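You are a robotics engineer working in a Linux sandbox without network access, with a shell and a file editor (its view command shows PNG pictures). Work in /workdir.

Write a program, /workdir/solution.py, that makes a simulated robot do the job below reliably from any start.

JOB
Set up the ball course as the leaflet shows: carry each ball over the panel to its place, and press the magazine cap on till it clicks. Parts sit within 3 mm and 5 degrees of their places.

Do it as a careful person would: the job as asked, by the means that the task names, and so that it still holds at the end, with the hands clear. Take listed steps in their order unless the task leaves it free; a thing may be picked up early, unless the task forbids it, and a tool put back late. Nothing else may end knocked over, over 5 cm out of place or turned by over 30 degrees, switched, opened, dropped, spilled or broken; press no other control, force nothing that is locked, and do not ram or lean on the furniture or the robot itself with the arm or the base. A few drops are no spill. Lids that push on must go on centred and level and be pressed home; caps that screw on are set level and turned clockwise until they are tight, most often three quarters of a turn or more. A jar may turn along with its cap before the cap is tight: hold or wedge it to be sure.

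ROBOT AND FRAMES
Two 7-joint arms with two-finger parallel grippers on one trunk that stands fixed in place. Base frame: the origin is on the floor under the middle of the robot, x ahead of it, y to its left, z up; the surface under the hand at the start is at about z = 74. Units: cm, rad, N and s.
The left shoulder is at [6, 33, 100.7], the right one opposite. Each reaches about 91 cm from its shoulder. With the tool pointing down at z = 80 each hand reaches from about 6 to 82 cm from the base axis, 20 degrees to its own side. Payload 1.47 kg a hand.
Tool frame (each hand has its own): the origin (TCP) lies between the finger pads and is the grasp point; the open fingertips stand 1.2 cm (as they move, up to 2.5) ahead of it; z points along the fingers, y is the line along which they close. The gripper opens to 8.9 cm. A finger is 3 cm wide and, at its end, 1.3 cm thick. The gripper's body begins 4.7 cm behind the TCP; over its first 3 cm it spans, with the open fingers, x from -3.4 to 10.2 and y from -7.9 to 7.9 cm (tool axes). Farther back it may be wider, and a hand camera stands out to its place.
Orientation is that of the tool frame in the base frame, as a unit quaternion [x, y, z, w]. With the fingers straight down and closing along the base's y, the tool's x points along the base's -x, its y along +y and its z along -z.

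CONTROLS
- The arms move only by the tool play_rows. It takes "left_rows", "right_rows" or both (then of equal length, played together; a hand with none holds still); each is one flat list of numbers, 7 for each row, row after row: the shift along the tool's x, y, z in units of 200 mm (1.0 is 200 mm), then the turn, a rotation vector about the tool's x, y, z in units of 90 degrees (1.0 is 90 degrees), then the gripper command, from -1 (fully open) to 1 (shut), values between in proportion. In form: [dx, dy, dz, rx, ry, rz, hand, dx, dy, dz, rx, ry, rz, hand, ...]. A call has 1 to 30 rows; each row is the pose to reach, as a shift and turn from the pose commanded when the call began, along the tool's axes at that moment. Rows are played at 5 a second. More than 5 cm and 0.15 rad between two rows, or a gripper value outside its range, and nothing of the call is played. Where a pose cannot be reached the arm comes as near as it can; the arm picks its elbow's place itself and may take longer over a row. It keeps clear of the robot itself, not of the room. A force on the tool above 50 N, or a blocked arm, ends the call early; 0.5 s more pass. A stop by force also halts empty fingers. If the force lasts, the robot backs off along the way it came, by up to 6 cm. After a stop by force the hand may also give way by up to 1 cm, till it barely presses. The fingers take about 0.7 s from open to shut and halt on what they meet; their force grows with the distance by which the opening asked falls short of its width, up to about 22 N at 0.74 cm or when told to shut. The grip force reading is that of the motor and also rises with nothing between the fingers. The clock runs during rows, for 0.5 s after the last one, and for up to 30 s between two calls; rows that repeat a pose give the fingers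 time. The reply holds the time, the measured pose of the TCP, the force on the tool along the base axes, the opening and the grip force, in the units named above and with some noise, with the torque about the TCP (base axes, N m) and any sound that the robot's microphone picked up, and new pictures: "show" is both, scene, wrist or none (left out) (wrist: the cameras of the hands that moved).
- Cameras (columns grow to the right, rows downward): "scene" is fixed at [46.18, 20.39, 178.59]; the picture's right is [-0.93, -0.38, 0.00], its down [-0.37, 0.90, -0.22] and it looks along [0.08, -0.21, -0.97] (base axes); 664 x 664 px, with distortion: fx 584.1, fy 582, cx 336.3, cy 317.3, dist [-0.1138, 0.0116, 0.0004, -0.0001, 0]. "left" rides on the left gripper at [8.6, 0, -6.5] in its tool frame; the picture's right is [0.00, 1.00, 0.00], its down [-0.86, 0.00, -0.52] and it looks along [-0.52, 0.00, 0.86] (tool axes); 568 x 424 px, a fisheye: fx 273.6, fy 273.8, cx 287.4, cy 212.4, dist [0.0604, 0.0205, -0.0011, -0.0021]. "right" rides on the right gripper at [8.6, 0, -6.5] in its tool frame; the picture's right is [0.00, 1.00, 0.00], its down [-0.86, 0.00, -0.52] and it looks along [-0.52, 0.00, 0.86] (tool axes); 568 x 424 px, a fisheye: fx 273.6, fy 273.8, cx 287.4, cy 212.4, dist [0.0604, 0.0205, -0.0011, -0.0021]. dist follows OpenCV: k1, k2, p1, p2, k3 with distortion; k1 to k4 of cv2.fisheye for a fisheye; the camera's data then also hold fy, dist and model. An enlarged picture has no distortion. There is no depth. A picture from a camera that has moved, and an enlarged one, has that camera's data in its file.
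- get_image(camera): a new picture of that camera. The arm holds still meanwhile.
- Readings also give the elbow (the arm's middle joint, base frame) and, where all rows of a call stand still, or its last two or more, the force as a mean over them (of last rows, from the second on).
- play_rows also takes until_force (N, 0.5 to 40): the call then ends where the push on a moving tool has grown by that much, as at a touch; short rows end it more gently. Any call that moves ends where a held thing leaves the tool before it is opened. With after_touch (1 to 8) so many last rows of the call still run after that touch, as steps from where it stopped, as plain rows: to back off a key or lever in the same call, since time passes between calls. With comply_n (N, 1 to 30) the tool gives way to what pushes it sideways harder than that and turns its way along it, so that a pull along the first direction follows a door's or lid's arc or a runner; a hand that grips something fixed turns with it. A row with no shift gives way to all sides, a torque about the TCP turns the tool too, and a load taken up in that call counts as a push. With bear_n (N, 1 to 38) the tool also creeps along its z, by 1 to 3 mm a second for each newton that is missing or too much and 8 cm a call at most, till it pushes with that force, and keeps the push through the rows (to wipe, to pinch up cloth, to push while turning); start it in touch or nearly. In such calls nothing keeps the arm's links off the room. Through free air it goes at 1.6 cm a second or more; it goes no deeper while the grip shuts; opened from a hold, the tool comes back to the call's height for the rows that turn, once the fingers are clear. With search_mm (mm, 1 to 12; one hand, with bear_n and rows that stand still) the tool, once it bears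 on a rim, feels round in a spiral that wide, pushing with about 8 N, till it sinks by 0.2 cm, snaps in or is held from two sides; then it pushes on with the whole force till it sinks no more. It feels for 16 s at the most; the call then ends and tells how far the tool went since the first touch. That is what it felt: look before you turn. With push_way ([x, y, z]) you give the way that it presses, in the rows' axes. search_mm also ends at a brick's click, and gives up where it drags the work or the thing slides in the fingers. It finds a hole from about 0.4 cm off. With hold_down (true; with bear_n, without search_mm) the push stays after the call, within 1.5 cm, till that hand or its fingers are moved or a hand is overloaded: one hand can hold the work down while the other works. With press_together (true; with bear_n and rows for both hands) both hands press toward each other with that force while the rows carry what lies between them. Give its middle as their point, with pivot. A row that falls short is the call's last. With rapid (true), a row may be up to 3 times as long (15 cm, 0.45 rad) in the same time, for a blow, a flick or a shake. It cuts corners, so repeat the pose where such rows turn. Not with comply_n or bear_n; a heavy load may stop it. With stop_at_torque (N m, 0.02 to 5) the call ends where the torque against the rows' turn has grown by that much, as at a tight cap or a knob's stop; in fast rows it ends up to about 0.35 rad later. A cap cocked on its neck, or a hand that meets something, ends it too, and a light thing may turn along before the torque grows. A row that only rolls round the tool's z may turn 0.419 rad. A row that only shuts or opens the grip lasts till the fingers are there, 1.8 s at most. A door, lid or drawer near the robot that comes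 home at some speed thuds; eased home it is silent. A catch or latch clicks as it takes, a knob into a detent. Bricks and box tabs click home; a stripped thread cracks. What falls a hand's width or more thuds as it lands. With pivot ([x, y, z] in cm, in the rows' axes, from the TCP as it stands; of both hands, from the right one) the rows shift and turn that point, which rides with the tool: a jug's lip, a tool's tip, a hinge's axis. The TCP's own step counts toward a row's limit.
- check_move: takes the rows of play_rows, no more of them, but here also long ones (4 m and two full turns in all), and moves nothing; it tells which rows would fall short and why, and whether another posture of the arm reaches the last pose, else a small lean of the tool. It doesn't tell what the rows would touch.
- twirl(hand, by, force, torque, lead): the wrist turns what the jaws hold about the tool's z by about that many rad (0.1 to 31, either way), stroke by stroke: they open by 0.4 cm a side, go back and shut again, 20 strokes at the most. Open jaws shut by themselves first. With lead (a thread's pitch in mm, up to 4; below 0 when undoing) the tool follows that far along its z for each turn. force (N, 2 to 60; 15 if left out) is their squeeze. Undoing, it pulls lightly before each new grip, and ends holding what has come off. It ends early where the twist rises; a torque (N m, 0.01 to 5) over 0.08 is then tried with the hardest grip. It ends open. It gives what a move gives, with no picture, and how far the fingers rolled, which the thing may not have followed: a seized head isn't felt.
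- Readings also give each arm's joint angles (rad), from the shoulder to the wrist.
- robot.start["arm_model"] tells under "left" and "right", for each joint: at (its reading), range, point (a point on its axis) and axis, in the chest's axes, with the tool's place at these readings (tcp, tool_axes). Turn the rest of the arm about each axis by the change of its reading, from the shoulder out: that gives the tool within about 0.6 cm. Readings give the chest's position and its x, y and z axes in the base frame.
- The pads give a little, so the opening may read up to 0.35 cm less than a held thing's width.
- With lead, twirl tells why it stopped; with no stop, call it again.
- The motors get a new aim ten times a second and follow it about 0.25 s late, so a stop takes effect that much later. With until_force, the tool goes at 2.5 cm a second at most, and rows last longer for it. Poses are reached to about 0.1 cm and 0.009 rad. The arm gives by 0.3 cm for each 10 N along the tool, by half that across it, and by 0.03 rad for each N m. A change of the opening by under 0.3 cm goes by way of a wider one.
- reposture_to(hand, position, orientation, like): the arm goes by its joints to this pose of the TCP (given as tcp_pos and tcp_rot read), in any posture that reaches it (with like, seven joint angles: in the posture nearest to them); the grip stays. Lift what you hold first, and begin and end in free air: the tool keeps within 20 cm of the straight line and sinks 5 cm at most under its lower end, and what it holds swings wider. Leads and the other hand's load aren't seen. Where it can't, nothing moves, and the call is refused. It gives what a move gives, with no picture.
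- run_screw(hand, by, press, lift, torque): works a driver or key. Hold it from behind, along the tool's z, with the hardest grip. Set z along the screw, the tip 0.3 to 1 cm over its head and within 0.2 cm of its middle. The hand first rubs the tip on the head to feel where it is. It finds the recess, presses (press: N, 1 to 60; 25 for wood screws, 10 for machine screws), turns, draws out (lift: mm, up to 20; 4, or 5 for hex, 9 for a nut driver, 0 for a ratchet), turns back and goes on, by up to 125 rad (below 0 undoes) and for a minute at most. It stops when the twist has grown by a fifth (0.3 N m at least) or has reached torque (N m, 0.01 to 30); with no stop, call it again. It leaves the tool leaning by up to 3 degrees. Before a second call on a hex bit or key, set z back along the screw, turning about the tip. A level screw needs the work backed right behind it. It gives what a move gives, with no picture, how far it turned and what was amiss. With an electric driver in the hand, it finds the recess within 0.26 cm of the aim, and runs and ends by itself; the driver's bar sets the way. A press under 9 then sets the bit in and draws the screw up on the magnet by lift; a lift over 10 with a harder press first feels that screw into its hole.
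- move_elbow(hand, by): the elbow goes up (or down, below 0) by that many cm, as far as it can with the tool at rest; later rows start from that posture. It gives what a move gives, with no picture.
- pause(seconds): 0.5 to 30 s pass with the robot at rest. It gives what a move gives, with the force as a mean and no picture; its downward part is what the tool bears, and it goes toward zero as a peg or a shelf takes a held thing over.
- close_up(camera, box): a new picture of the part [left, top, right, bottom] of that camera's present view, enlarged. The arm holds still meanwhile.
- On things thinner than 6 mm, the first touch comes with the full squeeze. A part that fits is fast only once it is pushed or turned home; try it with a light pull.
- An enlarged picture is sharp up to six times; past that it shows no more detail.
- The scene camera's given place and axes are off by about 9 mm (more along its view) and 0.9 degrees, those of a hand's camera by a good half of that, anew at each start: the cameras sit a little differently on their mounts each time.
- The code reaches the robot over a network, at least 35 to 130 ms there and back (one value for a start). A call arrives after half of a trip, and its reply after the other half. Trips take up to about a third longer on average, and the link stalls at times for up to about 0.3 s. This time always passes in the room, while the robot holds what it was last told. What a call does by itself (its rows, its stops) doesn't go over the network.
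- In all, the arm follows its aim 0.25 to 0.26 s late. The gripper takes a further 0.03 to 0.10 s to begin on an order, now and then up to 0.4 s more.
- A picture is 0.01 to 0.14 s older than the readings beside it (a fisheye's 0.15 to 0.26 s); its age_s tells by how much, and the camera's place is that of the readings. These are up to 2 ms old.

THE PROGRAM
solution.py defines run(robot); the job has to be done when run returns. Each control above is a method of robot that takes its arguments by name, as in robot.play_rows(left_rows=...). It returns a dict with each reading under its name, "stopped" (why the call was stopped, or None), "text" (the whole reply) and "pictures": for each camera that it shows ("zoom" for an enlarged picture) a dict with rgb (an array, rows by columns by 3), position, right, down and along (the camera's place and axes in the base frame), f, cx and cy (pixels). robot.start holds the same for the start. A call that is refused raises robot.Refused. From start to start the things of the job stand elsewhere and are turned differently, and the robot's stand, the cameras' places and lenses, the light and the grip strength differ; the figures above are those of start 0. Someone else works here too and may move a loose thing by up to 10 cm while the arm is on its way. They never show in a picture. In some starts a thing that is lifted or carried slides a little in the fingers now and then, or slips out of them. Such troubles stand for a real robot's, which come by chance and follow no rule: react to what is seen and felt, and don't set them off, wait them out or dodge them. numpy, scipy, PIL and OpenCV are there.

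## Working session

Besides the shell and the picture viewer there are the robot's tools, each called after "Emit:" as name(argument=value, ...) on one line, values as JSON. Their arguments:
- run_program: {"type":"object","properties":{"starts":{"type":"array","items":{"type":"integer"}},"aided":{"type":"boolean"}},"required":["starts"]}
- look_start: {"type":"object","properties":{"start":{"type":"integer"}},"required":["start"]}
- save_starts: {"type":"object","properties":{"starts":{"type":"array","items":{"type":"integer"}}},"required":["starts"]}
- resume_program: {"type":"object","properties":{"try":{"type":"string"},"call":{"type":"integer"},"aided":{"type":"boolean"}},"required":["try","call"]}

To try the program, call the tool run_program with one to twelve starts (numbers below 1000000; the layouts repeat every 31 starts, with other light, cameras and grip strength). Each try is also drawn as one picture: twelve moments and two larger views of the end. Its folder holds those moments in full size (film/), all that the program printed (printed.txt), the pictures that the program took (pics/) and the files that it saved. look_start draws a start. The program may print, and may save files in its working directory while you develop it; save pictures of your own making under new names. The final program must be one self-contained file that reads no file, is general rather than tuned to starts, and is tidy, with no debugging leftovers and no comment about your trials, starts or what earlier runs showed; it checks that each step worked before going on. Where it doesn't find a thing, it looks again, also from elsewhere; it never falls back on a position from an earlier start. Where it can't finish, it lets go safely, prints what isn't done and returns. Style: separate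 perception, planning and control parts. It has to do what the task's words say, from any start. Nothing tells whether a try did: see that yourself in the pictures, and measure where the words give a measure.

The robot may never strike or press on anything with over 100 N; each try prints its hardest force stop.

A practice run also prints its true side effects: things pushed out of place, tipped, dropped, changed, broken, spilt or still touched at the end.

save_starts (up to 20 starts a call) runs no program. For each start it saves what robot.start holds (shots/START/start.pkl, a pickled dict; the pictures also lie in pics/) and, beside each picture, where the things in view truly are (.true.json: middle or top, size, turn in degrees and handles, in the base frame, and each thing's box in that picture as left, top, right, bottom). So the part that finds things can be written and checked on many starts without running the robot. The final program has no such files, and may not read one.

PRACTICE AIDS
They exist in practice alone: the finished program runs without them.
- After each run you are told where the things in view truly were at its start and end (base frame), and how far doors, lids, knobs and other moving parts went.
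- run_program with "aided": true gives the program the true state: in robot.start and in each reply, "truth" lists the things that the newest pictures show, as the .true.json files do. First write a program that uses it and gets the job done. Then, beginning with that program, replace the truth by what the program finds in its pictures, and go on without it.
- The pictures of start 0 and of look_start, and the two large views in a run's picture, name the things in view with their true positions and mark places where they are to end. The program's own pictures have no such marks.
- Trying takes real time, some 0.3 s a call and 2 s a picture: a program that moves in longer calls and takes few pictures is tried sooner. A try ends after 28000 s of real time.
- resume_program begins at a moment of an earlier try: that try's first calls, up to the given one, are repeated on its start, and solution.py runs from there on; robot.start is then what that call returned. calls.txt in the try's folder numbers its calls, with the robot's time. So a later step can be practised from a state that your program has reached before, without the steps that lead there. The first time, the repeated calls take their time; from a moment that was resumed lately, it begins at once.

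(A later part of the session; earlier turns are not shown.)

```bash
cd /workdir && cat src/b_things.py src/c_views.py
```

```text
# The things. Each has its origin in the middle of its foot (a ball: at its centre) and its z axis up.

class Panel:
    """The fixed base of the course: x runs from its blue front strip to the back, y to the magazine's end."""
    name = "panel"
    TOP = 3.0
    TUBE_MOUTH = np.array([0, 11.5, TOP + 2.8])
    NEAR_MOUTH = np.array([-4, -11, TOP + 2.6])
    FAR_MOUTH = np.array([4, -11, TOP + 2.6])
    GUIDE_MOUTH = np.array([0, 0, TOP + 4.0])
    SLATS = np.arange(-16, 17, 2.0)
    solids = join([box((-8, 8), (-17.4, 17.4), (0, TOP)), box((-6, 6), (-19.3, 19.3), (0, 0.6)),
                   cylinder(3.08, (TOP, TUBE_MOUTH[2]), TUBE_MOUTH),
                   cylinder(1.37, (TOP, NEAR_MOUTH[2]), NEAR_MOUTH), cylinder(1.37, (TOP, FAR_MOUTH[2]), FAR_MOUTH),
                   box((-7.16, -5.26), (-0.98, 0.98), (TOP, GUIDE_MOUTH[2])),
                   box((5.26, 7.16), (-0.98, 0.98), (TOP, GUIDE_MOUTH[2]))])
    cover = solids

    def outline(self, eye):
        edges = [ring(3.08, self.TUBE_MOUTH, count=60), ring(2.53, self.TUBE_MOUTH, count=60)]
        edges += [ring(r, mouth, count=30) for mouth in (self.NEAR_MOUTH, self.FAR_MOUTH) for r in (1.37, 0.98)]
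        top = self.GUIDE_MOUTH[2]
        for s in (-1, 1):
            edges.append(line((7.16 * s, -0.8, top), (7.16 * s, 0.8, top), 10))
            for t in (-1, 1):
                edges.append(line((7.0 * s, 0.98 * t, top), (5.4 * s, 0.98 * t, top), 6))
                edges.append(line((5.26 * s, 0.6 * t, top), (5.26 * s, 0.9 * t, top), 3))
        for y in self.SLATS:
            away = 1 if y > eye[1] else -1
            edges.append(line((-7.4, y + 0.75 * away, self.TOP), (7.8, y + 0.75 * away, self.TOP), 8, away * Y, "white"))
            edges.append(line((-7.63, y - 0.6, self.TOP), (-7.63, y + 0.6, self.TOP), 3, X, "blue"))
            edges.append(line((7.97, y - 0.6, self.TOP), (7.97, y + 0.6, self.TOP), 2))
        return join(edges)

    def brightness(self, x, y):
        """How light the top is at the given places, against the table."""
        grey = np.ones_like(x)
        on = (abs(x) < 8) & (abs(y) < 17.4)
        grey[on & ((abs(wrap(y, 2.0)) > 0.75) | (abs(y) > 16.75))] = 0.2
        grey[on & (x < -7.63)] = 0.5
        grey[np.hypot(abs(x) - 4, y - self.FAR_MOUTH[1]) < 2.1] = 0.2
        grey[np.hypot(x, y - self.TUBE_MOUTH[1]) < 3.2] = 1.0
        return grey


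PANEL = Panel()

# The gripper, in the tool frame.

OPEN = 8.9
CAMERA_MOUNT = Pose((8.62, 0, -6.46), [[0, -0.856, -0.517], [1, 0, 0], [0, -0.517, 0.856]])
HAND_BODY = join([box((-3.2, 3.2), (-5.1, 5.1), (-15.5, -4.7)), box((-0.8, 0.8), (-8.7, 8.7), (-9, -4.7)),
                  box((-5.6, -3.2), (-1.8, 1.8), (-12, -8.3)), box((7.4, 11.2), (-1.5, 1.5), (-10.2, -6)),
                  box((3.2, 7.4), (-0.8, 0.8), (-13, -9.5)), cylinder(4.6, (-29, -15.5))])


def tip_reach(opening):
    """How far the fingertips stand ahead of the TCP; the linkage swings them forward as they close."""
    return float(np.sqrt(5.5 ** 2 - (opening / 2 - 0.9) ** 2) - 3.0)


def fingers(opening):
    tip, gap, parts = tip_reach(opening), opening / 2, []
    for s in (-1, 1):
        parts += [box((-1.55, 1.55), (s * gap, s * (gap + 0.7)), (tip - 4.2, tip)),
                  box((-0.9, 0.9), (s * gap, s * (gap + 1.3)), (tip - 4.2, tip - 0.5)),
                  box((-1.2, 1.2), (s * gap, s * (gap + 2.0)), (tip - 5.0, tip - 3.9)),
                  box((-1.2, 1.2), (s * gap, s * (gap + 3.3)), (tip - 7.4, tip - 5.0))]
    return join(parts)


# ======================================================================================
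# Perception
# ======================================================================================

class Camera:
    """What is learnt about one camera: how it sits on its mount, and how its data differ from the arm's."""

    def __init__(self, name):
        self.name = name
        self.fault = Pose()
        self.offsets = []

    def note(self, given, tool):
        expected = tool @ CAMERA_MOUNT
        self.offsets.append(np.r_[expected.p - given.p, rotvec(expected.R @ given.R.T)])

    def true_pose(self, given):
        if self.offsets:
            offset = np.mean(self.offsets, axis=0)
            given = Pose(given.p + offset[:3], from_rotvec(offset[3:]) @ given.R)
        return given @ self.fault


class View:
    """A picture with its camera. A hand's view also knows where that hand's fingers were."""

    def __init__(self, picture, camera, tool=None, opening=OPEN):
        self.camera, self.lens, self.rgb = camera, picture, picture["rgb"]
        axes = np.column_stack([picture["right"], picture["down"], picture["along"]])
        self.given = Pose(picture["position"], Rotation.from_matrix(axes).as_matrix())
        self.smooth = cv2.GaussianBlur(self.rgb.astype(np.float32), (0, 0), 0.7)
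        self.f, self.size = picture["f"], np.array(self.rgb.shape[1::-1])
        self.tool, self.opening = tool, opening
        self.hand = None
        if tool is not None:
            camera.note(self.given, tool)
            self.hand = join([fingers(opening), box((-3, 3), (-8.7, 8.7), (-9, -4.7))]).placed(tool)
        self.cache = {}

    @property
    def pose(self):
        return self.camera.true_pose(self.given)

    def project(self, points):
        local = self.pose.inverse()(points)
        x, y, z = local[..., 0], local[..., 1], local[..., 2]
        k = self.lens.get("dist")
        if k is not None and self.lens["model"] == "fisheye":
            r = np.hypot(x, y) + 1e-9
            t = np.arctan2(r, z)
            scale = np.where(t < 1.25, t * np.polyval([*k[3::-1], 1], t * t), 9.0) / r
            u, v = x * scale, y * scale
        else:
            u, v = x / np.maximum(z, 1e-3), y / np.maximum(z, 1e-3)
            if k is not None:
                r2 = np.minimum(u * u + v * v, 2.0)
                scale = np.polyval([k[4], k[1], k[0], 1], r2)
                u, v = (u * scale + 2 * k[2] * u * v + k[3] * (r2 + 2 * u * u),
                        v * scale + 2 * k[3] * u * v + k[2] * (r2 + 2 * v * v))
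        return np.stack([self.lens["cx"] + self.f * u, self.lens["cy"] + self.lens.get("fy", self.f) * v], -1)

    def framed(self, pixels, margin=3):
        return ((pixels > margin) & (pixels < self.size - 1 - margin)).all(-1)

    def sees(self, points):
        seen = self.framed(self.project(points))
        return seen if self.hand is None else seen & ~self.hand.hides(points, self.pose.p, grow=0.12)

    def scale_at(self, point):
        """Pixels for each cm."""
        return self.f / np.linalg.norm(point - self.pose.p)

    @staticmethod
    def sample(image, pixels):
        pixels = np.clip(pixels, -9, 9999).astype(np.float32)
        return cv2.remap(image, pixels[..., 0], pixels[..., 1], cv2.INTER_LINEAR, borderMode=cv2.BORDER_REPLICATE)

    def plan_view(self, frame, half, per_cm):
        """The picture's brightness laid out on the xy plane of a frame, and where that plane is in the picture."""
        x, y = (np.arange(-round(h * per_cm), round(h * per_cm) + 1) / per_cm for h in half)
        pixels = self.project(frame(np.stack(np.meshgrid(x, y, [0], indexing="ij"), -1)[:, :, 0]))
        blur = max(0.3, 0.4 * self.scale_at(frame.p) / per_cm)
        return self.sample(cv2.GaussianBlur(self.smooth.mean(-1), (0, 0), blur), pixels), self.framed(pixels)


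class Matches(NamedTuple):
    """Edge points of a model (in its own frame) and the picture's edges that were found for them."""
    view: View
    point: np.ndarray
    pixel: np.ndarray
    normal: np.ndarray
    tolerance: float
    sought: int


def match_edges(thing, pose, view, reach, blockers=None):
    """Seeks each visible edge point of the thing in the picture, up to `reach` cm across its edge."""
    eye = pose.inverse()(view.pose.p)
    edges = thing.outline(eye)
    visible = view.sees(pose(edges.point))
    if thing.cover is not None:
        visible &= ~thing.cover.hides(edges.point, eye)
    if blockers is not None:
        visible &= ~blockers.hides(pose(edges.point), view.pose.p)
    edges = edges.where(visible)
    span = max(2, round(reach * view.scale_at(pose.p)))
    if not visible.any():
        return Matches(view, edges.point, np.zeros((0, 2)), np.zeros((0, 2)), 1.0, 0)

    pixel, ahead, outside = (view.project(pose(edges.point + 0.01 * step)) for step in (0, edges.tangent, edges.outward))
    along = unit(ahead - pixel)
    normal = along[:, ::-1] * [1, -1]
    normal *= np.where(((outside - pixel) * normal).sum(1) < 0, -1, 1)[:, None]
    steps = np.arange(-span - 1, span + 1.1, 0.5)
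    across = pixel[:, None] + steps[:, None] * normal[:, None]
    before, middle, after = (view.sample(view.smooth, across + s * along[:, None]) for s in (-1.5, 0, 1.5))
    profile = (before + middle + after) / 3
    slope, steps = profile[:, 2:] - profile[:, :-2], steps[1:-1]
    signed = np.einsum("nsc,nc->ns", slope, edges.change)
    strength = np.where(edges.change.any(1)[:, None], np.maximum(signed, 0), np.linalg.norm(slope, axis=-1))
    crosswise = np.linalg.norm(after - before, axis=-1)[:, 1:-1] / 3

    inner = strength[:, 1:-1]
    peak = (inner >= strength[:, :-2]) & (inner > strength[:, 2:]) & (inner > 3)
    peak &= crosswise[:, 1:-1] < 0.6 * np.linalg.norm(slope, axis=-1)[:, 1:-1]
    merit = peak * np.sqrt(inner) * np.exp(-(steps[1:-1] / span) ** 2)
    best, row = merit.argmax(1) + 1, np.arange(len(pixel))
    a, b, c = (strength[row, best + i] for i in (-1, 0, 1))
    shift = steps[best] + 0.25 * (a - c) / np.minimum(a - 2 * b + c, -1e-6)
    found = peak.any(1)
    return Matches(view, edges.point[found], (pixel + shift[:, None] * normal)[found], normal[found],
                   max(0.5, span / 5), len(pixel))


def edge_errors(matches, pose):
    return ((matches.view.project(pose(matches.point)) - matches.pixel) * matches.normal).sum(1)


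def adjust(all_matches, pose, spread, cameras=(), rounds=4):
    """Moves the pose, and the given cameras on their mounts, till the matched edges meet.

    `spread` tells how far the pose may be off: cm along and degrees about the base axes.
    """
    start, count = pose, 6 * (1 + len(cameras))
    stiffness = np.r_[spread[:3], np.radians(spread[3:]), [0.7, 0.7, 0.7, 0.015, 0.015, 0.015] * len(cameras)] ** -2.0
    for _ in range(rounds):
        moved = [np.r_[pose.p - start.p, rotvec(pose.R @ start.R.T)]]
        moved += [np.r_[c.fault.p, rotvec(c.fault.R)] for c in cameras]
        normal_matrix, gradient = np.diag(stiffness), stiffness * np.concatenate(moved)
        for m in all_matches:
            points, eye = pose(m.point), m.view.pose
            pixels = m.view.project(points + 0.01 * np.vstack([np.zeros(3), np.eye(3)])[:, None])
            error = ((pixels[0] - m.pixel) * m.normal).sum(1) / m.tolerance
            pull = ((pixels[1:] - pixels[0]) * m.normal).sum(-1).T / (0.01 * m.tolerance)
            jacobian = np.zeros((len(points), count))
            jacobian[:, :6] = np.hstack([pull, np.cross(points - pose.p, pull)])
            if m.view.camera in cameras:
                i = 6 + 6 * cameras.index(m.view.camera)
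                jacobian[:, i:i + 6] = -np.hstack([pull @ eye.R, np.cross(points - eye.p, pull) @ eye.R])
            weighted = jacobian.T / (1 + error ** 2)
            normal_matrix, gradient = normal_matrix + weighted @ jacobian, gradient + weighted @ error
        step = -np.linalg.solve(normal_matrix, gradient).reshape(-1, 6)
        pose = Pose(pose.p + step[0, :3], from_rotvec(step[0, 3:]) @ pose.R)
        for camera, s in zip(cameras, step[1:]):
            camera.fault = camera.fault @ Pose(s[:3], from_rotvec(s[3:]))
    return pose


ON_TABLE = (1.0, 1.0, 0.001, 0.01, 0.01, 10.0)
FREE = (1.0, 1.0, 1.0, 5.0, 5.0, 5.0)


def fit(thing, pose, views, spread=FREE, reaches=(0.5, 0.3, 0.15, 0.08), blockers=None):
    """Refines a pose on the thing's edges. Returns it with the share of the edge points that it explains."""
    for reach in reaches:
        matches = [match_edges(thing, pose, view, reach, blockers) for view in views]
        pose = adjust(matches, pose, spread)
    explained = sum((abs(edge_errors(m, pose)) < max(1.0, 0.04 * m.view.scale_at(pose.p))).sum() for m in matches)
    return pose, explained / max(sum(m.sought for m in matches), 25)


def rough_panel(views):
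    """Finds the panel to within a few cm by its stripes. Returns its pose and the share of it that shows stripes."""
    per_cm, best = 3, (None, 0.0)
    for yaw in range(-40, 41, 8):
        frame = Pose((55, 0, TABLE + Panel.TOP), turn(Z, yaw))
        stripes = 0
        for view in views:
            grey, framed = view.plan_view(frame, (40, 55), per_cm)
            grey = np.log(grey + 10)
            wave = (grey - cv2.blur(grey, (2 * per_cm, 1))) * np.exp(1j * np.pi * np.arange(grey.shape[1]) / per_cm)
            energy = np.hypot(*(cv2.GaussianBlur(part, (0, 0), 1.5 * per_cm) for part in (wave.real, wave.imag)))
            stripes = np.maximum(stripes, ramp(energy, 0.03, 0.12) * framed)
        share = cv2.blur(stripes, (34 * per_cm + 1, 16 * per_cm + 1))
        i, j = np.unravel_index(share.argmax(), share.shape)
        if share[i, j] > best[1]:
            best = Pose(frame((i / per_cm - 40, j / per_cm - 55, -Panel.TOP)), frame.R), float(share[i, j])
    return best


def panel_in_view(view, guess):
    """The panel's pose as one uncalibrated view shows it, and how well the edges fit."""
    per_cm, slack, best = 5, 7, (-1.0, guess)
    x, y = np.meshgrid(*(np.arange(-h * per_cm, h * per_cm + 1) / per_cm for h in (10, 20)), indexing="ij")
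    template = cv2.GaussianBlur(PANEL.brightness(x, y).astype(np.float32), (0, 0), 1.2)
    for yaw in np.arange(-9, 9.1, 1.5):
        frame = Pose(guess((0, 0, Panel.TOP)), guess.R @ turn(Z, yaw))
        grey, _ = view.plan_view(frame, (10 + slack, 20 + slack), per_cm)
        _, score, _, (j, i) = cv2.minMaxLoc(cv2.matchTemplate(grey, template, cv2.TM_CCOEFF_NORMED))
        if score > best[0]:
            best = score, Pose(frame((i / per_cm - slack, j / per_cm - slack, -Panel.TOP)), frame.R)
    trials = [fit(PANEL, best[1] @ Pose(slip * Y), [view], (1, 1, 1, 1, 1, 3), (0.6, 0.4, 0.25, 0.15, 0.08))
              for slip in (0, -2, 2)]
    return max(trials, key=lambda trial: trial[1])


def calibrate(views, guess):
    """Finds the panel's pose and each camera's place on its mount from views of the panel.

    Returns the pose and the views that agree with it.
    """
    matches = []
    for view in views:
        pose, share = panel_in_view(view, guess)
        if share > 0.45:
            matches.append(match_edges(PANEL, pose, view, 0.08))
    cameras = list({m.view.camera: None for m in matches})
    pose = guess
    for tolerance in (30, 8, 2):
        pose = adjust([m._replace(tolerance=tolerance) for m in matches], pose, (5, 5, 0.001, 0.01, 0.01, 10), cameras)
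    pose = adjust([match_edges(PANEL, pose, m.view, 0.08) for m in matches], pose, ON_TABLE, cameras)
    return pose, [m.view for m in matches if np.median(abs(edge_errors(m, pose))) < 1.0]
```

```bash
cd /workdir && cat src/e_kin.py src/g_control.py dev/e4.py dev/common.py
```

```text
# ======================================================================================
# Planning
# ======================================================================================

SHOULDERS = {"left": np.array([6, 33, 100.7]), "right": np.array([6, -33, 100.7])}
SIDES = {"left": 1, "right": -1}
DOWNWARD = np.diag([1.0, -1.0, -1.0])
WRIST_BACK, WRIST_OFFSET, ARM_SPAN = 24.7, 7.6, 63.5
MOST_TWIST = 125


def stance(position, yaw, tilt=0.0, roll=0.0):
    """A tool pose. The camera is on the yaw side; with tilt the fingers point that way, raising the camera."""
    return Pose(position, turn(Z, yaw) @ turn(Y, -tilt) @ turn(X, roll) @ DOWNWARD)


def stance_of(side, pose, twist=0.0):
    """Position, yaw, tilt and roll of a tool pose, with the yaw nearest to the given twist of the wrist."""
    yaw, pitch, roll = Rotation.from_matrix(pose.R @ DOWNWARD).as_euler("ZYX", degrees=True)
    about = azimuth(pose.p - SHOULDERS[side]) + twist
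    return np.r_[pose.p, about + wrap(yaw - about), -pitch, roll]


def wrist_of(side, pose):
    """Where the forearm ends when the arm is stretched toward this pose."""
    hub = pose((0, 0, -WRIST_BACK))
    inward = SHOULDERS[side] - hub
    return hub + WRIST_OFFSET * unit(inward - (inward @ pose.axis) * pose.axis)


def reach_left(side, pose):
    """How many cm the arm has to spare at this pose."""
    distance = np.linalg.norm(wrist_of(side, pose) - SHOULDERS[side])
    return min(ARM_SPAN - distance, distance - 13)


def twist_of(side, pose):
    return wrap(azimuth(pose.R[:, 0]) - azimuth(pose.p - SHOULDERS[side]))


def drawn_in(side, pose):
    """The pose, brought toward the shoulder as far as it takes to reach it."""
    inward = unit((SHOULDERS[side] - pose.p) * [1, 1, 0])
    for _ in range(40):
        if reach_left(side, pose) > 1:
            break
        pose = pose.shifted(inward)
    return pose


def viewpoint(target, yaw, tilt, distance):
    """The tool pose from which the hand's camera faces the target."""
    camera = stance((0, 0, 0), yaw, tilt) @ CAMERA_MOUNT
    return stance(target - distance * camera.axis - camera.p, yaw, tilt)


def parking(side):
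    return stance((30, 46 * SIDES[side], 110), 0, 10)


def sweep(corners, step, swing):
    """Poses through a list of stances, at most `step` cm and `swing` degrees apart, easing in and out."""
    corners = np.array(corners)
    moves = np.diff(corners, axis=0)
    effort = np.maximum(np.linalg.norm(moves[:, :3], axis=1) / step, abs(moves[:, 3:]).sum(1) / swing)
    marks = np.r_[0, np.cumsum(effort + 1e-6)]
    count = int(np.ceil(marks[-1])) + (1 if marks[-1] > 1.5 else 0)
    pace = np.ones(count)
    pace[[0, -1]] = 0.5
    stances = np.column_stack([np.interp(np.cumsum(pace) / pace.sum() * marks[-1], marks, c) for c in corners.T])
    return [stance(s[:3], *s[3:]) for s in stances]


# ======================================================================================
# Control
# ======================================================================================

class Rig:
    """The robot's arms and cameras, with their latest readings."""
    PACES = {"quick": (9.0, 18.0), "steady": (4.5, 7.8), "slow": (1.6, 4.0), "creep": (0.3, 1.0)}

    def __init__(self, robot):
        self.robot, self.readings = robot, dict(robot.start)
        self.cameras = {name: Camera(name) for name in ("scene", *SIDES)}
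        self.asked_opening = dict.fromkeys(SIDES, OPEN)

    def tool(self, side):
        return Pose(self.readings[side + "_tcp_pos"], Rotation.from_quat(self.readings[side + "_tcp_rot"]).as_matrix())

    def opening(self, side):
        return self.readings[side + "_opening"]

    def stance(self, side):
        return stance_of(side, self.tool(side), SIDES[side] * np.degrees(self.readings[side + "_joint angles"][6]))

    def view(self, camera, picture):
        if camera in SIDES:
            return View(picture, self.cameras[camera], self.tool(camera), self.opening(camera))
        return View(picture, self.cameras[camera])

    def start_views(self):
        return [self.view(name, picture) for name, picture in self.robot.start["pictures"].items()]

    def look(self, camera):
        return self.view(camera, self.robot.get_image(camera=camera)["pictures"][camera])

    def close_up(self, wide, points, margin=1.0):
        """An enlarged view of the points; `wide` is any view of that camera that is still up to date."""
        pixels = wide.project(points)
        middle = (pixels.min(0) + pixels.max(0)) / 2
        half = np.clip(np.ptp(pixels, axis=0).max() / 2 + margin * wide.scale_at(points.mean(0)), 48, 170)
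        middle = np.clip(middle, half, wide.size - half)
        frame = [int(edge) for edge in (*(middle - half), *(middle + half))]
        return self.view(wide.camera.name, self.robot.close_up(camera=wide.camera.name, box=frame)["pictures"]["zoom"])

    def play(self, steps, **options):
        """Plays rows given for each hand as poses in its present tool frame."""
        length, rows = max(map(len, steps.values())), {}
        for side, poses in steps.items():
            grip = float(np.clip(1 - 2 * self.asked_opening[side] / OPEN, -1, 1))
            poses = poses + poses[-1:] * (length - len(poses))
            rows[side + "_rows"] = [float(v) for p in poses for v in (*p.p / 20, *rotvec(p.R) / (np.pi / 2), grip)]
        reply = self.robot.play_rows(**rows, **options)
        self.readings.update(reply)
        return reply

    def move(self, routes, pace="steady", **options):
        """Takes each given hand through its list of poses. Returns the last reply."""
        paths = {side: sweep([self.stance(side)] + [stance_of(side, p) for p in poses], *self.PACES[pace])
                 for side, poses in routes.items()}
        if pace == "quick":
            options["rapid"] = True
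        while True:
            steps = {side: [self.tool(side).inverse() @ p for p in poses[:30]] for side, poses in paths.items()}
            overturned = [i for poses in steps.values() for i, p in enumerate(poses) if np.linalg.norm(rotvec(p.R)) > 2.8]
            count = max(1, min(overturned + [30]))
            reply = self.play({side: poses[:count] for side, poses in steps.items()}, **options)
            paths = {side: poses[count:] for side, poses in paths.items() if poses[count:]}
            if reply["stopped"] or not paths:
                return reply

    def settle(self, side, pose, **options):
        """Takes out what is left between the hand and the pose."""
        return self.move({side: [pose]}, "slow", **options)

import pickle,time
def run(robot):
    t0=time.time()
    rig=Rig(robot); log=[]
    def keep(tag,v): log.append(dict(tag=tag,pic=v.lens,cam=v.camera.name,tool=None if v.tool is None else (v.tool.p,v.tool.R),opening=v.opening)); return v
    sv=rig.start_views()
    for v in sv: keep('start',v)
    C=rough_panel(sv)[0].p
    def go(routes):
        r=rig.move(routes,'quick')
        for s,p in routes.items():
            e=np.linalg.norm(rig.tool(s).p-p[-1].p)
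            if e>.4 or r['stopped']: print('ERR',s,e,r['stopped'],[l for l in r['text'].split('\n') if 'reach' in l])
        rig.move({s:p[-1:] for s,p in routes.items()},'slow')
    def wide(side,k):
        s=SIDES[side]
        if k==0: return drawn_in(side,viewpoint(C+[-8,24*s,0],0,33,46))
        return drawn_in(side,viewpoint(C+[4,34*s,0],25*s,50,48))
    def close(side,k):
        s=SIDES[side]
        if k==0: return drawn_in(side,viewpoint(C+[0,2*s,3],40*s,35,33))
        return drawn_in(side,viewpoint(C+[0,2*s,3],-95*s,35,33))
    def raised(side):
        t=rig.tool(side); return Pose([t.p[0],t.p[1],max(t.p[2],110)],t.R)
    rig.move({s:[drawn_in(s,raised(s)) ] for s in SIDES if True},'quick') if False else None
    up={s:[Pose((0,0,min(-0.01,rig.tool(s).p[2]-110)*k/2)) for k in (1,2)] for s in SIDES}
    rig.play(up,rapid=True)
    for k in (0,1):
        go({s:[wide(s,k)] for s in SIDES})
        for s in SIDES: keep(f'wide{k}',rig.look(s))
    for s,o in(('left','right'),('right','left')):
        for k in (0,1):
            go({s:[close(s,k)],**({o:[parking(o)]} if k==0 else {})})
            v=keep(f'close{k}',rig.look(s))
            if ZOOM: keep(f'zoom{k}',rig.close_up(v,C+np.array([[8,17,3],[-8,17,3],[8,-17,3],[-8,-17,3]])))
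    go({'right':[parking('right')]})
    keep('scene',rig.look('scene'))
    pickle.dump(log,open('log.pkl','wb'))
    print('real',time.time()-t0)
ZOOM=True
import pickle,time,json,sys,glob,os
for f in sorted(glob.glob('/workdir/src/[a-f]_*.py')): exec(compile(open(f).read(),f,'exec'))
sys.path.insert(0,'/workdir/dev');from mont import mont
np.set_printoptions(suppress=True,precision=2,linewidth=200)
def loadlog(run):
    cams={n:Camera(n) for n in('scene','left','right')};V=[]
    for e in pickle.load(open(f'/workdir/runs/{run}/log.pkl','rb')):
        if 'pic' not in e: continue
        v=View(e['pic'],cams[e['cam']],None if e['tool'] is None else Pose(*e['tool']),e['opening']);v.tag=e['tag'];v.entry=e;V.append(v)
    return cams,V
def truth(start):
    T={}
    for c in ('scene','left','right'):
        for t in json.load(open(f'/workdir/shots/{start%31}/pics/000_{c}.true.json'))['things']: T[(t['name'],tuple(t['centre']))]=t
    return list(T.values())
def overlay(v,items,scale=1):
    im=cv2.resize(v.rgb,None,fx=scale,fy=scale,interpolation=cv2.INTER_CUBIC)
    for thing,pose in items:
        eye=pose.inverse()(v.pose.p);e=thing.outline(eye);vis=v.sees(pose(e.point))
        if thing.cover is not None: vis&=~thing.cover.hides(e.point,eye)
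        for u in (v.project(pose(e.point[vis]))+.5)*scale-.5: cv2.circle(im,(int(u[0]*16),int(u[1]*16)),11,(255,0,255),-1,cv2.LINE_AA,4)
    return im
```

```bash
cd /workdir && cat dev/mont.py dev/t2.py dev/t3.py; cat shots/0/pics/000_scene.true.json | head -c 3000; ls start0/pics runs/008_start31 runs/008_start31/pics; cat runs/008_start31/printed.txt; df -h /workdir | tail -1
```

```text
import sys,pickle,numpy as np
from PIL import Image,ImageDraw
def mont(ims,out,cols=3,tags=None,scale=1):
    ims=[Image.fromarray(i) if isinstance(i,np.ndarray) else i for i in ims]
    if scale!=1: ims=[i.resize((int(i.width*scale),int(i.height*scale)),Image.LANCZOS) for i in ims]
    w=max(i.width for i in ims);h=max(i.height for i in ims)
    W=Image.new('RGB',(w*cols,h*((len(ims)+cols-1)//cols)))
    for k,i in enumerate(ims):
        W.paste(i,((k%cols)*w,(k//cols)*h))
        if tags: ImageDraw.Draw(W).text(((k%cols)*w+3,(k//cols)*h+3),str(tags[k]),fill=(255,0,255))
    W.save(out)
if __name__=='__main__':
    L=pickle.load(open(sys.argv[1]+'/log.pkl','rb'))
    tags=sys.argv[2].split(',')
    E=[e for t in tags for e in L if e['tag']==t]
    mont([e['pic']['rgb'] for e in E],'/workdir/v/a.png',int(sys.argv[3]) if len(sys.argv)>3 else 3,[e['tag'] for e in E],float(sys.argv[4]) if len(sys.argv)>4 else 1)
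exec(open('/workdir/dev/common.py').read())
for run in sorted(glob.glob('runs/008_*')):
    run=os.path.basename(run)
    for tags in (('wide0','wide1','close0','close1','scene'),('wide0','wide1','close0','close1','scene','zoom0','zoom1'),('zoom0','zoom1')):
        cams,V=loadlog(run)
        g=rough_panel(V[:3])[0];t=time.time()
        W=[v for v in V if v.tag in tags]
        pose,ok=calibrate(W,g)
        print(run,pose.p[:2].round(3).tolist(),round(azimuth(pose.R[:,0]),2),len(ok),len(W),'%.1fs'%(time.time()-t),*[np.r_[c.fault.p*10,rotvec(c.fault.R)*1000].round(1) for c in cams.values()])
        if 'scene' in tags and 'zoom0' in tags: print('   ',[round(float(np.median(abs(edge_errors(match_edges(PANEL,pose,v,.1),pose)))),2) for v in W])
mont([v.rgb for v in V[3:] if 'zoom' not in v.tag and v.tag!='scene'],'v/a.png',4,[v.tag for v in V[3:] if 'zoom' not in v.tag],scale=.85)
exec(open('/workdir/dev/common.py').read())
for run in sorted(glob.glob('runs/008_*'))[:3]:
    run=os.path.basename(run)
    cams,V=loadlog(run)
    g=rough_panel(V[:3])[0]
    W=V[3:]
    pose,ok=calibrate(W,g)
    print(run,pose.p)
    for v in W[:-1]:
        p,q=fit(PANEL,pose,[v],FREE,(.2,.1,.08,.08))
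        r=np.median(abs(edge_errors(match_edges(PANEL,p,v,.1),p)))
        ex=v.tool@CAMERA_MOUNT
        print('  ',v.camera.name[0],v.tag,((p(Z*3)-pose(Z*3))*10),rotvec(p.R@pose.R.T)*1000,'%.2f %.2f'%(q,r),'|',(ex.p-v.given.p)*10,rotvec(ex.R@v.given.R.T)*1000)
{"time_s": 0.0, "things": [{"name": "magazine tube", "centre": [66.1, 31.1, 80.1], "size": [4.7, 4.7, 12.2], "yaw": -91.0, "tilt": 0, "foot_top_z": [74.0, 86.2], "box": [180, 448, 224, 480]}, {"name": "tall ball stand", "centre": [53.0, 34.3, 79.4], "size": [4.2, 4.2, 10.8], "yaw": -29.0, "tilt": 0, "foot_top_z": [74.0, 84.8], "box": [251, 502, 279, 530]}, {"name": "short ball stand", "centre": [53.6, 22.7, 75.5], "size": [4.2, 4.2, 6.8], "yaw": 85.0, "tilt": 77, "foot_top_z": [72.0, 79.0], "box": [271, 424, 313, 459]}, {"name": "hurdle plate", "centre": [47.5, 8.4, 79.0], "size": [12.0, 0.6, 8.5], "yaw": -89.0, "tilt": 0, "foot_top_z": [74.8, 83.3], "box": [345, 343, 374, 412]}, {"name": "practice ball", "centre": [47.4, -15.9, 75.9], "size": [3.8, 3.8, 3.8], "yaw": 104.0, "tilt": 0, "foot_top_z": [74.0, 77.8], "box": [397, 251, 418, 271]}, {"name": "practice ball", "centre": [83.4, -13.8, 75.9], "size": [3.8, 3.8, 3.8], "yaw": -177.0, "tilt": 0, "foot_top_z": [74.0, 77.8], "box": [215, 193, 235, 213]}, {"name": "practice ball", "centre": [54.9, -17.2, 75.9], "size": [3.8, 3.8, 3.8], "yaw": 60.0, "tilt": 0, "foot_top_z": [74.0, 77.8], "box": [362, 230, 382, 251]}, {"name": "practice ball", "centre": [48.0, -4.2, 75.9], "size": [3.8, 3.8, 3.8], "yaw": 62.0, "tilt": 0, "foot_top_z": [74.0, 77.8], "box": [371, 306, 392, 326]}, {"name": "practice ball", "centre": [60.7, -44.3, 75.9], "size": [3.8, 3.8, 3.8], "yaw": 19.0, "tilt": 0, "foot_top_z": [74.0, 77.8], "box": [384, 101, 404, 122]}, {"name": "magazine cap", "centre":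 [82.0, 22.3, 74.9], "size": [5.5, 5.5, 1.8], "yaw": 174.0, "tilt": 0, "foot_top_z": [74.0, 75.8], "box": [133, 366, 166, 398]}, {"name": "parts rack", "centre": [47.3, 15.4, 75.3], "size": [26.0, 6.0, 2.6], "yaw": -89.0, "tilt": 0, "foot_top_z": [74.0, 76.6], "box": [301, 347, 385, 497]}, {"name": "ball rack", "centre": [61.5, -28.5, 74.5], "size": [13.6, 20.4, 1.1], "yaw": -90.0, "tilt": 0, "foot_top_z": [74.0, 75.1], "box": [299, 135, 422, 229]}]}runs/008_start31:
calls.txt
film
film.png
log.pkl
pics
printed.txt
solution.py

runs/008_start31/pics:
000_left.json
000_left.png
000_right.json
000_right.png
000_scene.json
000_scene.png
006_left.json
006_left.png
007_right.json
007_right.png
010_left.json
010_left.png
011_right.json
011_right.png
015_left.json
015_left.png
016_zoom.json
016_zoom.png
019_left.json
019_left.png
020_zoom.json
020_zoom.png
024_right.json
024_right.png
025_zoom.json
025_zoom.png
028_right.json
028_right.png
029_zoom.json
029_zoom.png
033_scene.json
033_scene.png

start0/pics:
000_left.json
000_left.png
000_right.json
000_right.png
000_scene.json
000_scene.png
real 51.354477405548096
/dev/vda        252G  1.7G   80G   3% /
```

View /workdir/start0/pics/000_scene.png

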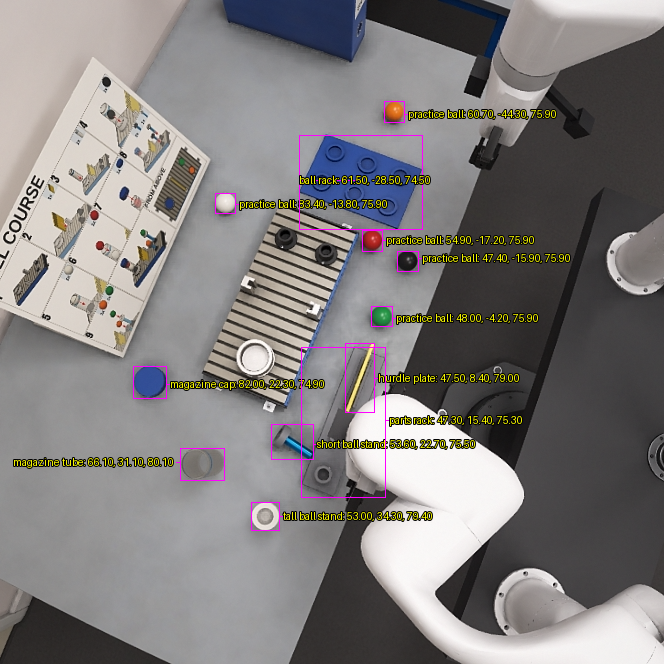

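```bash
cd /workdir && python3 dev/mont.py runs/008_start44 wide0,wide1,scene,close0,close1 3 0.9
```

```text
(no output)
```

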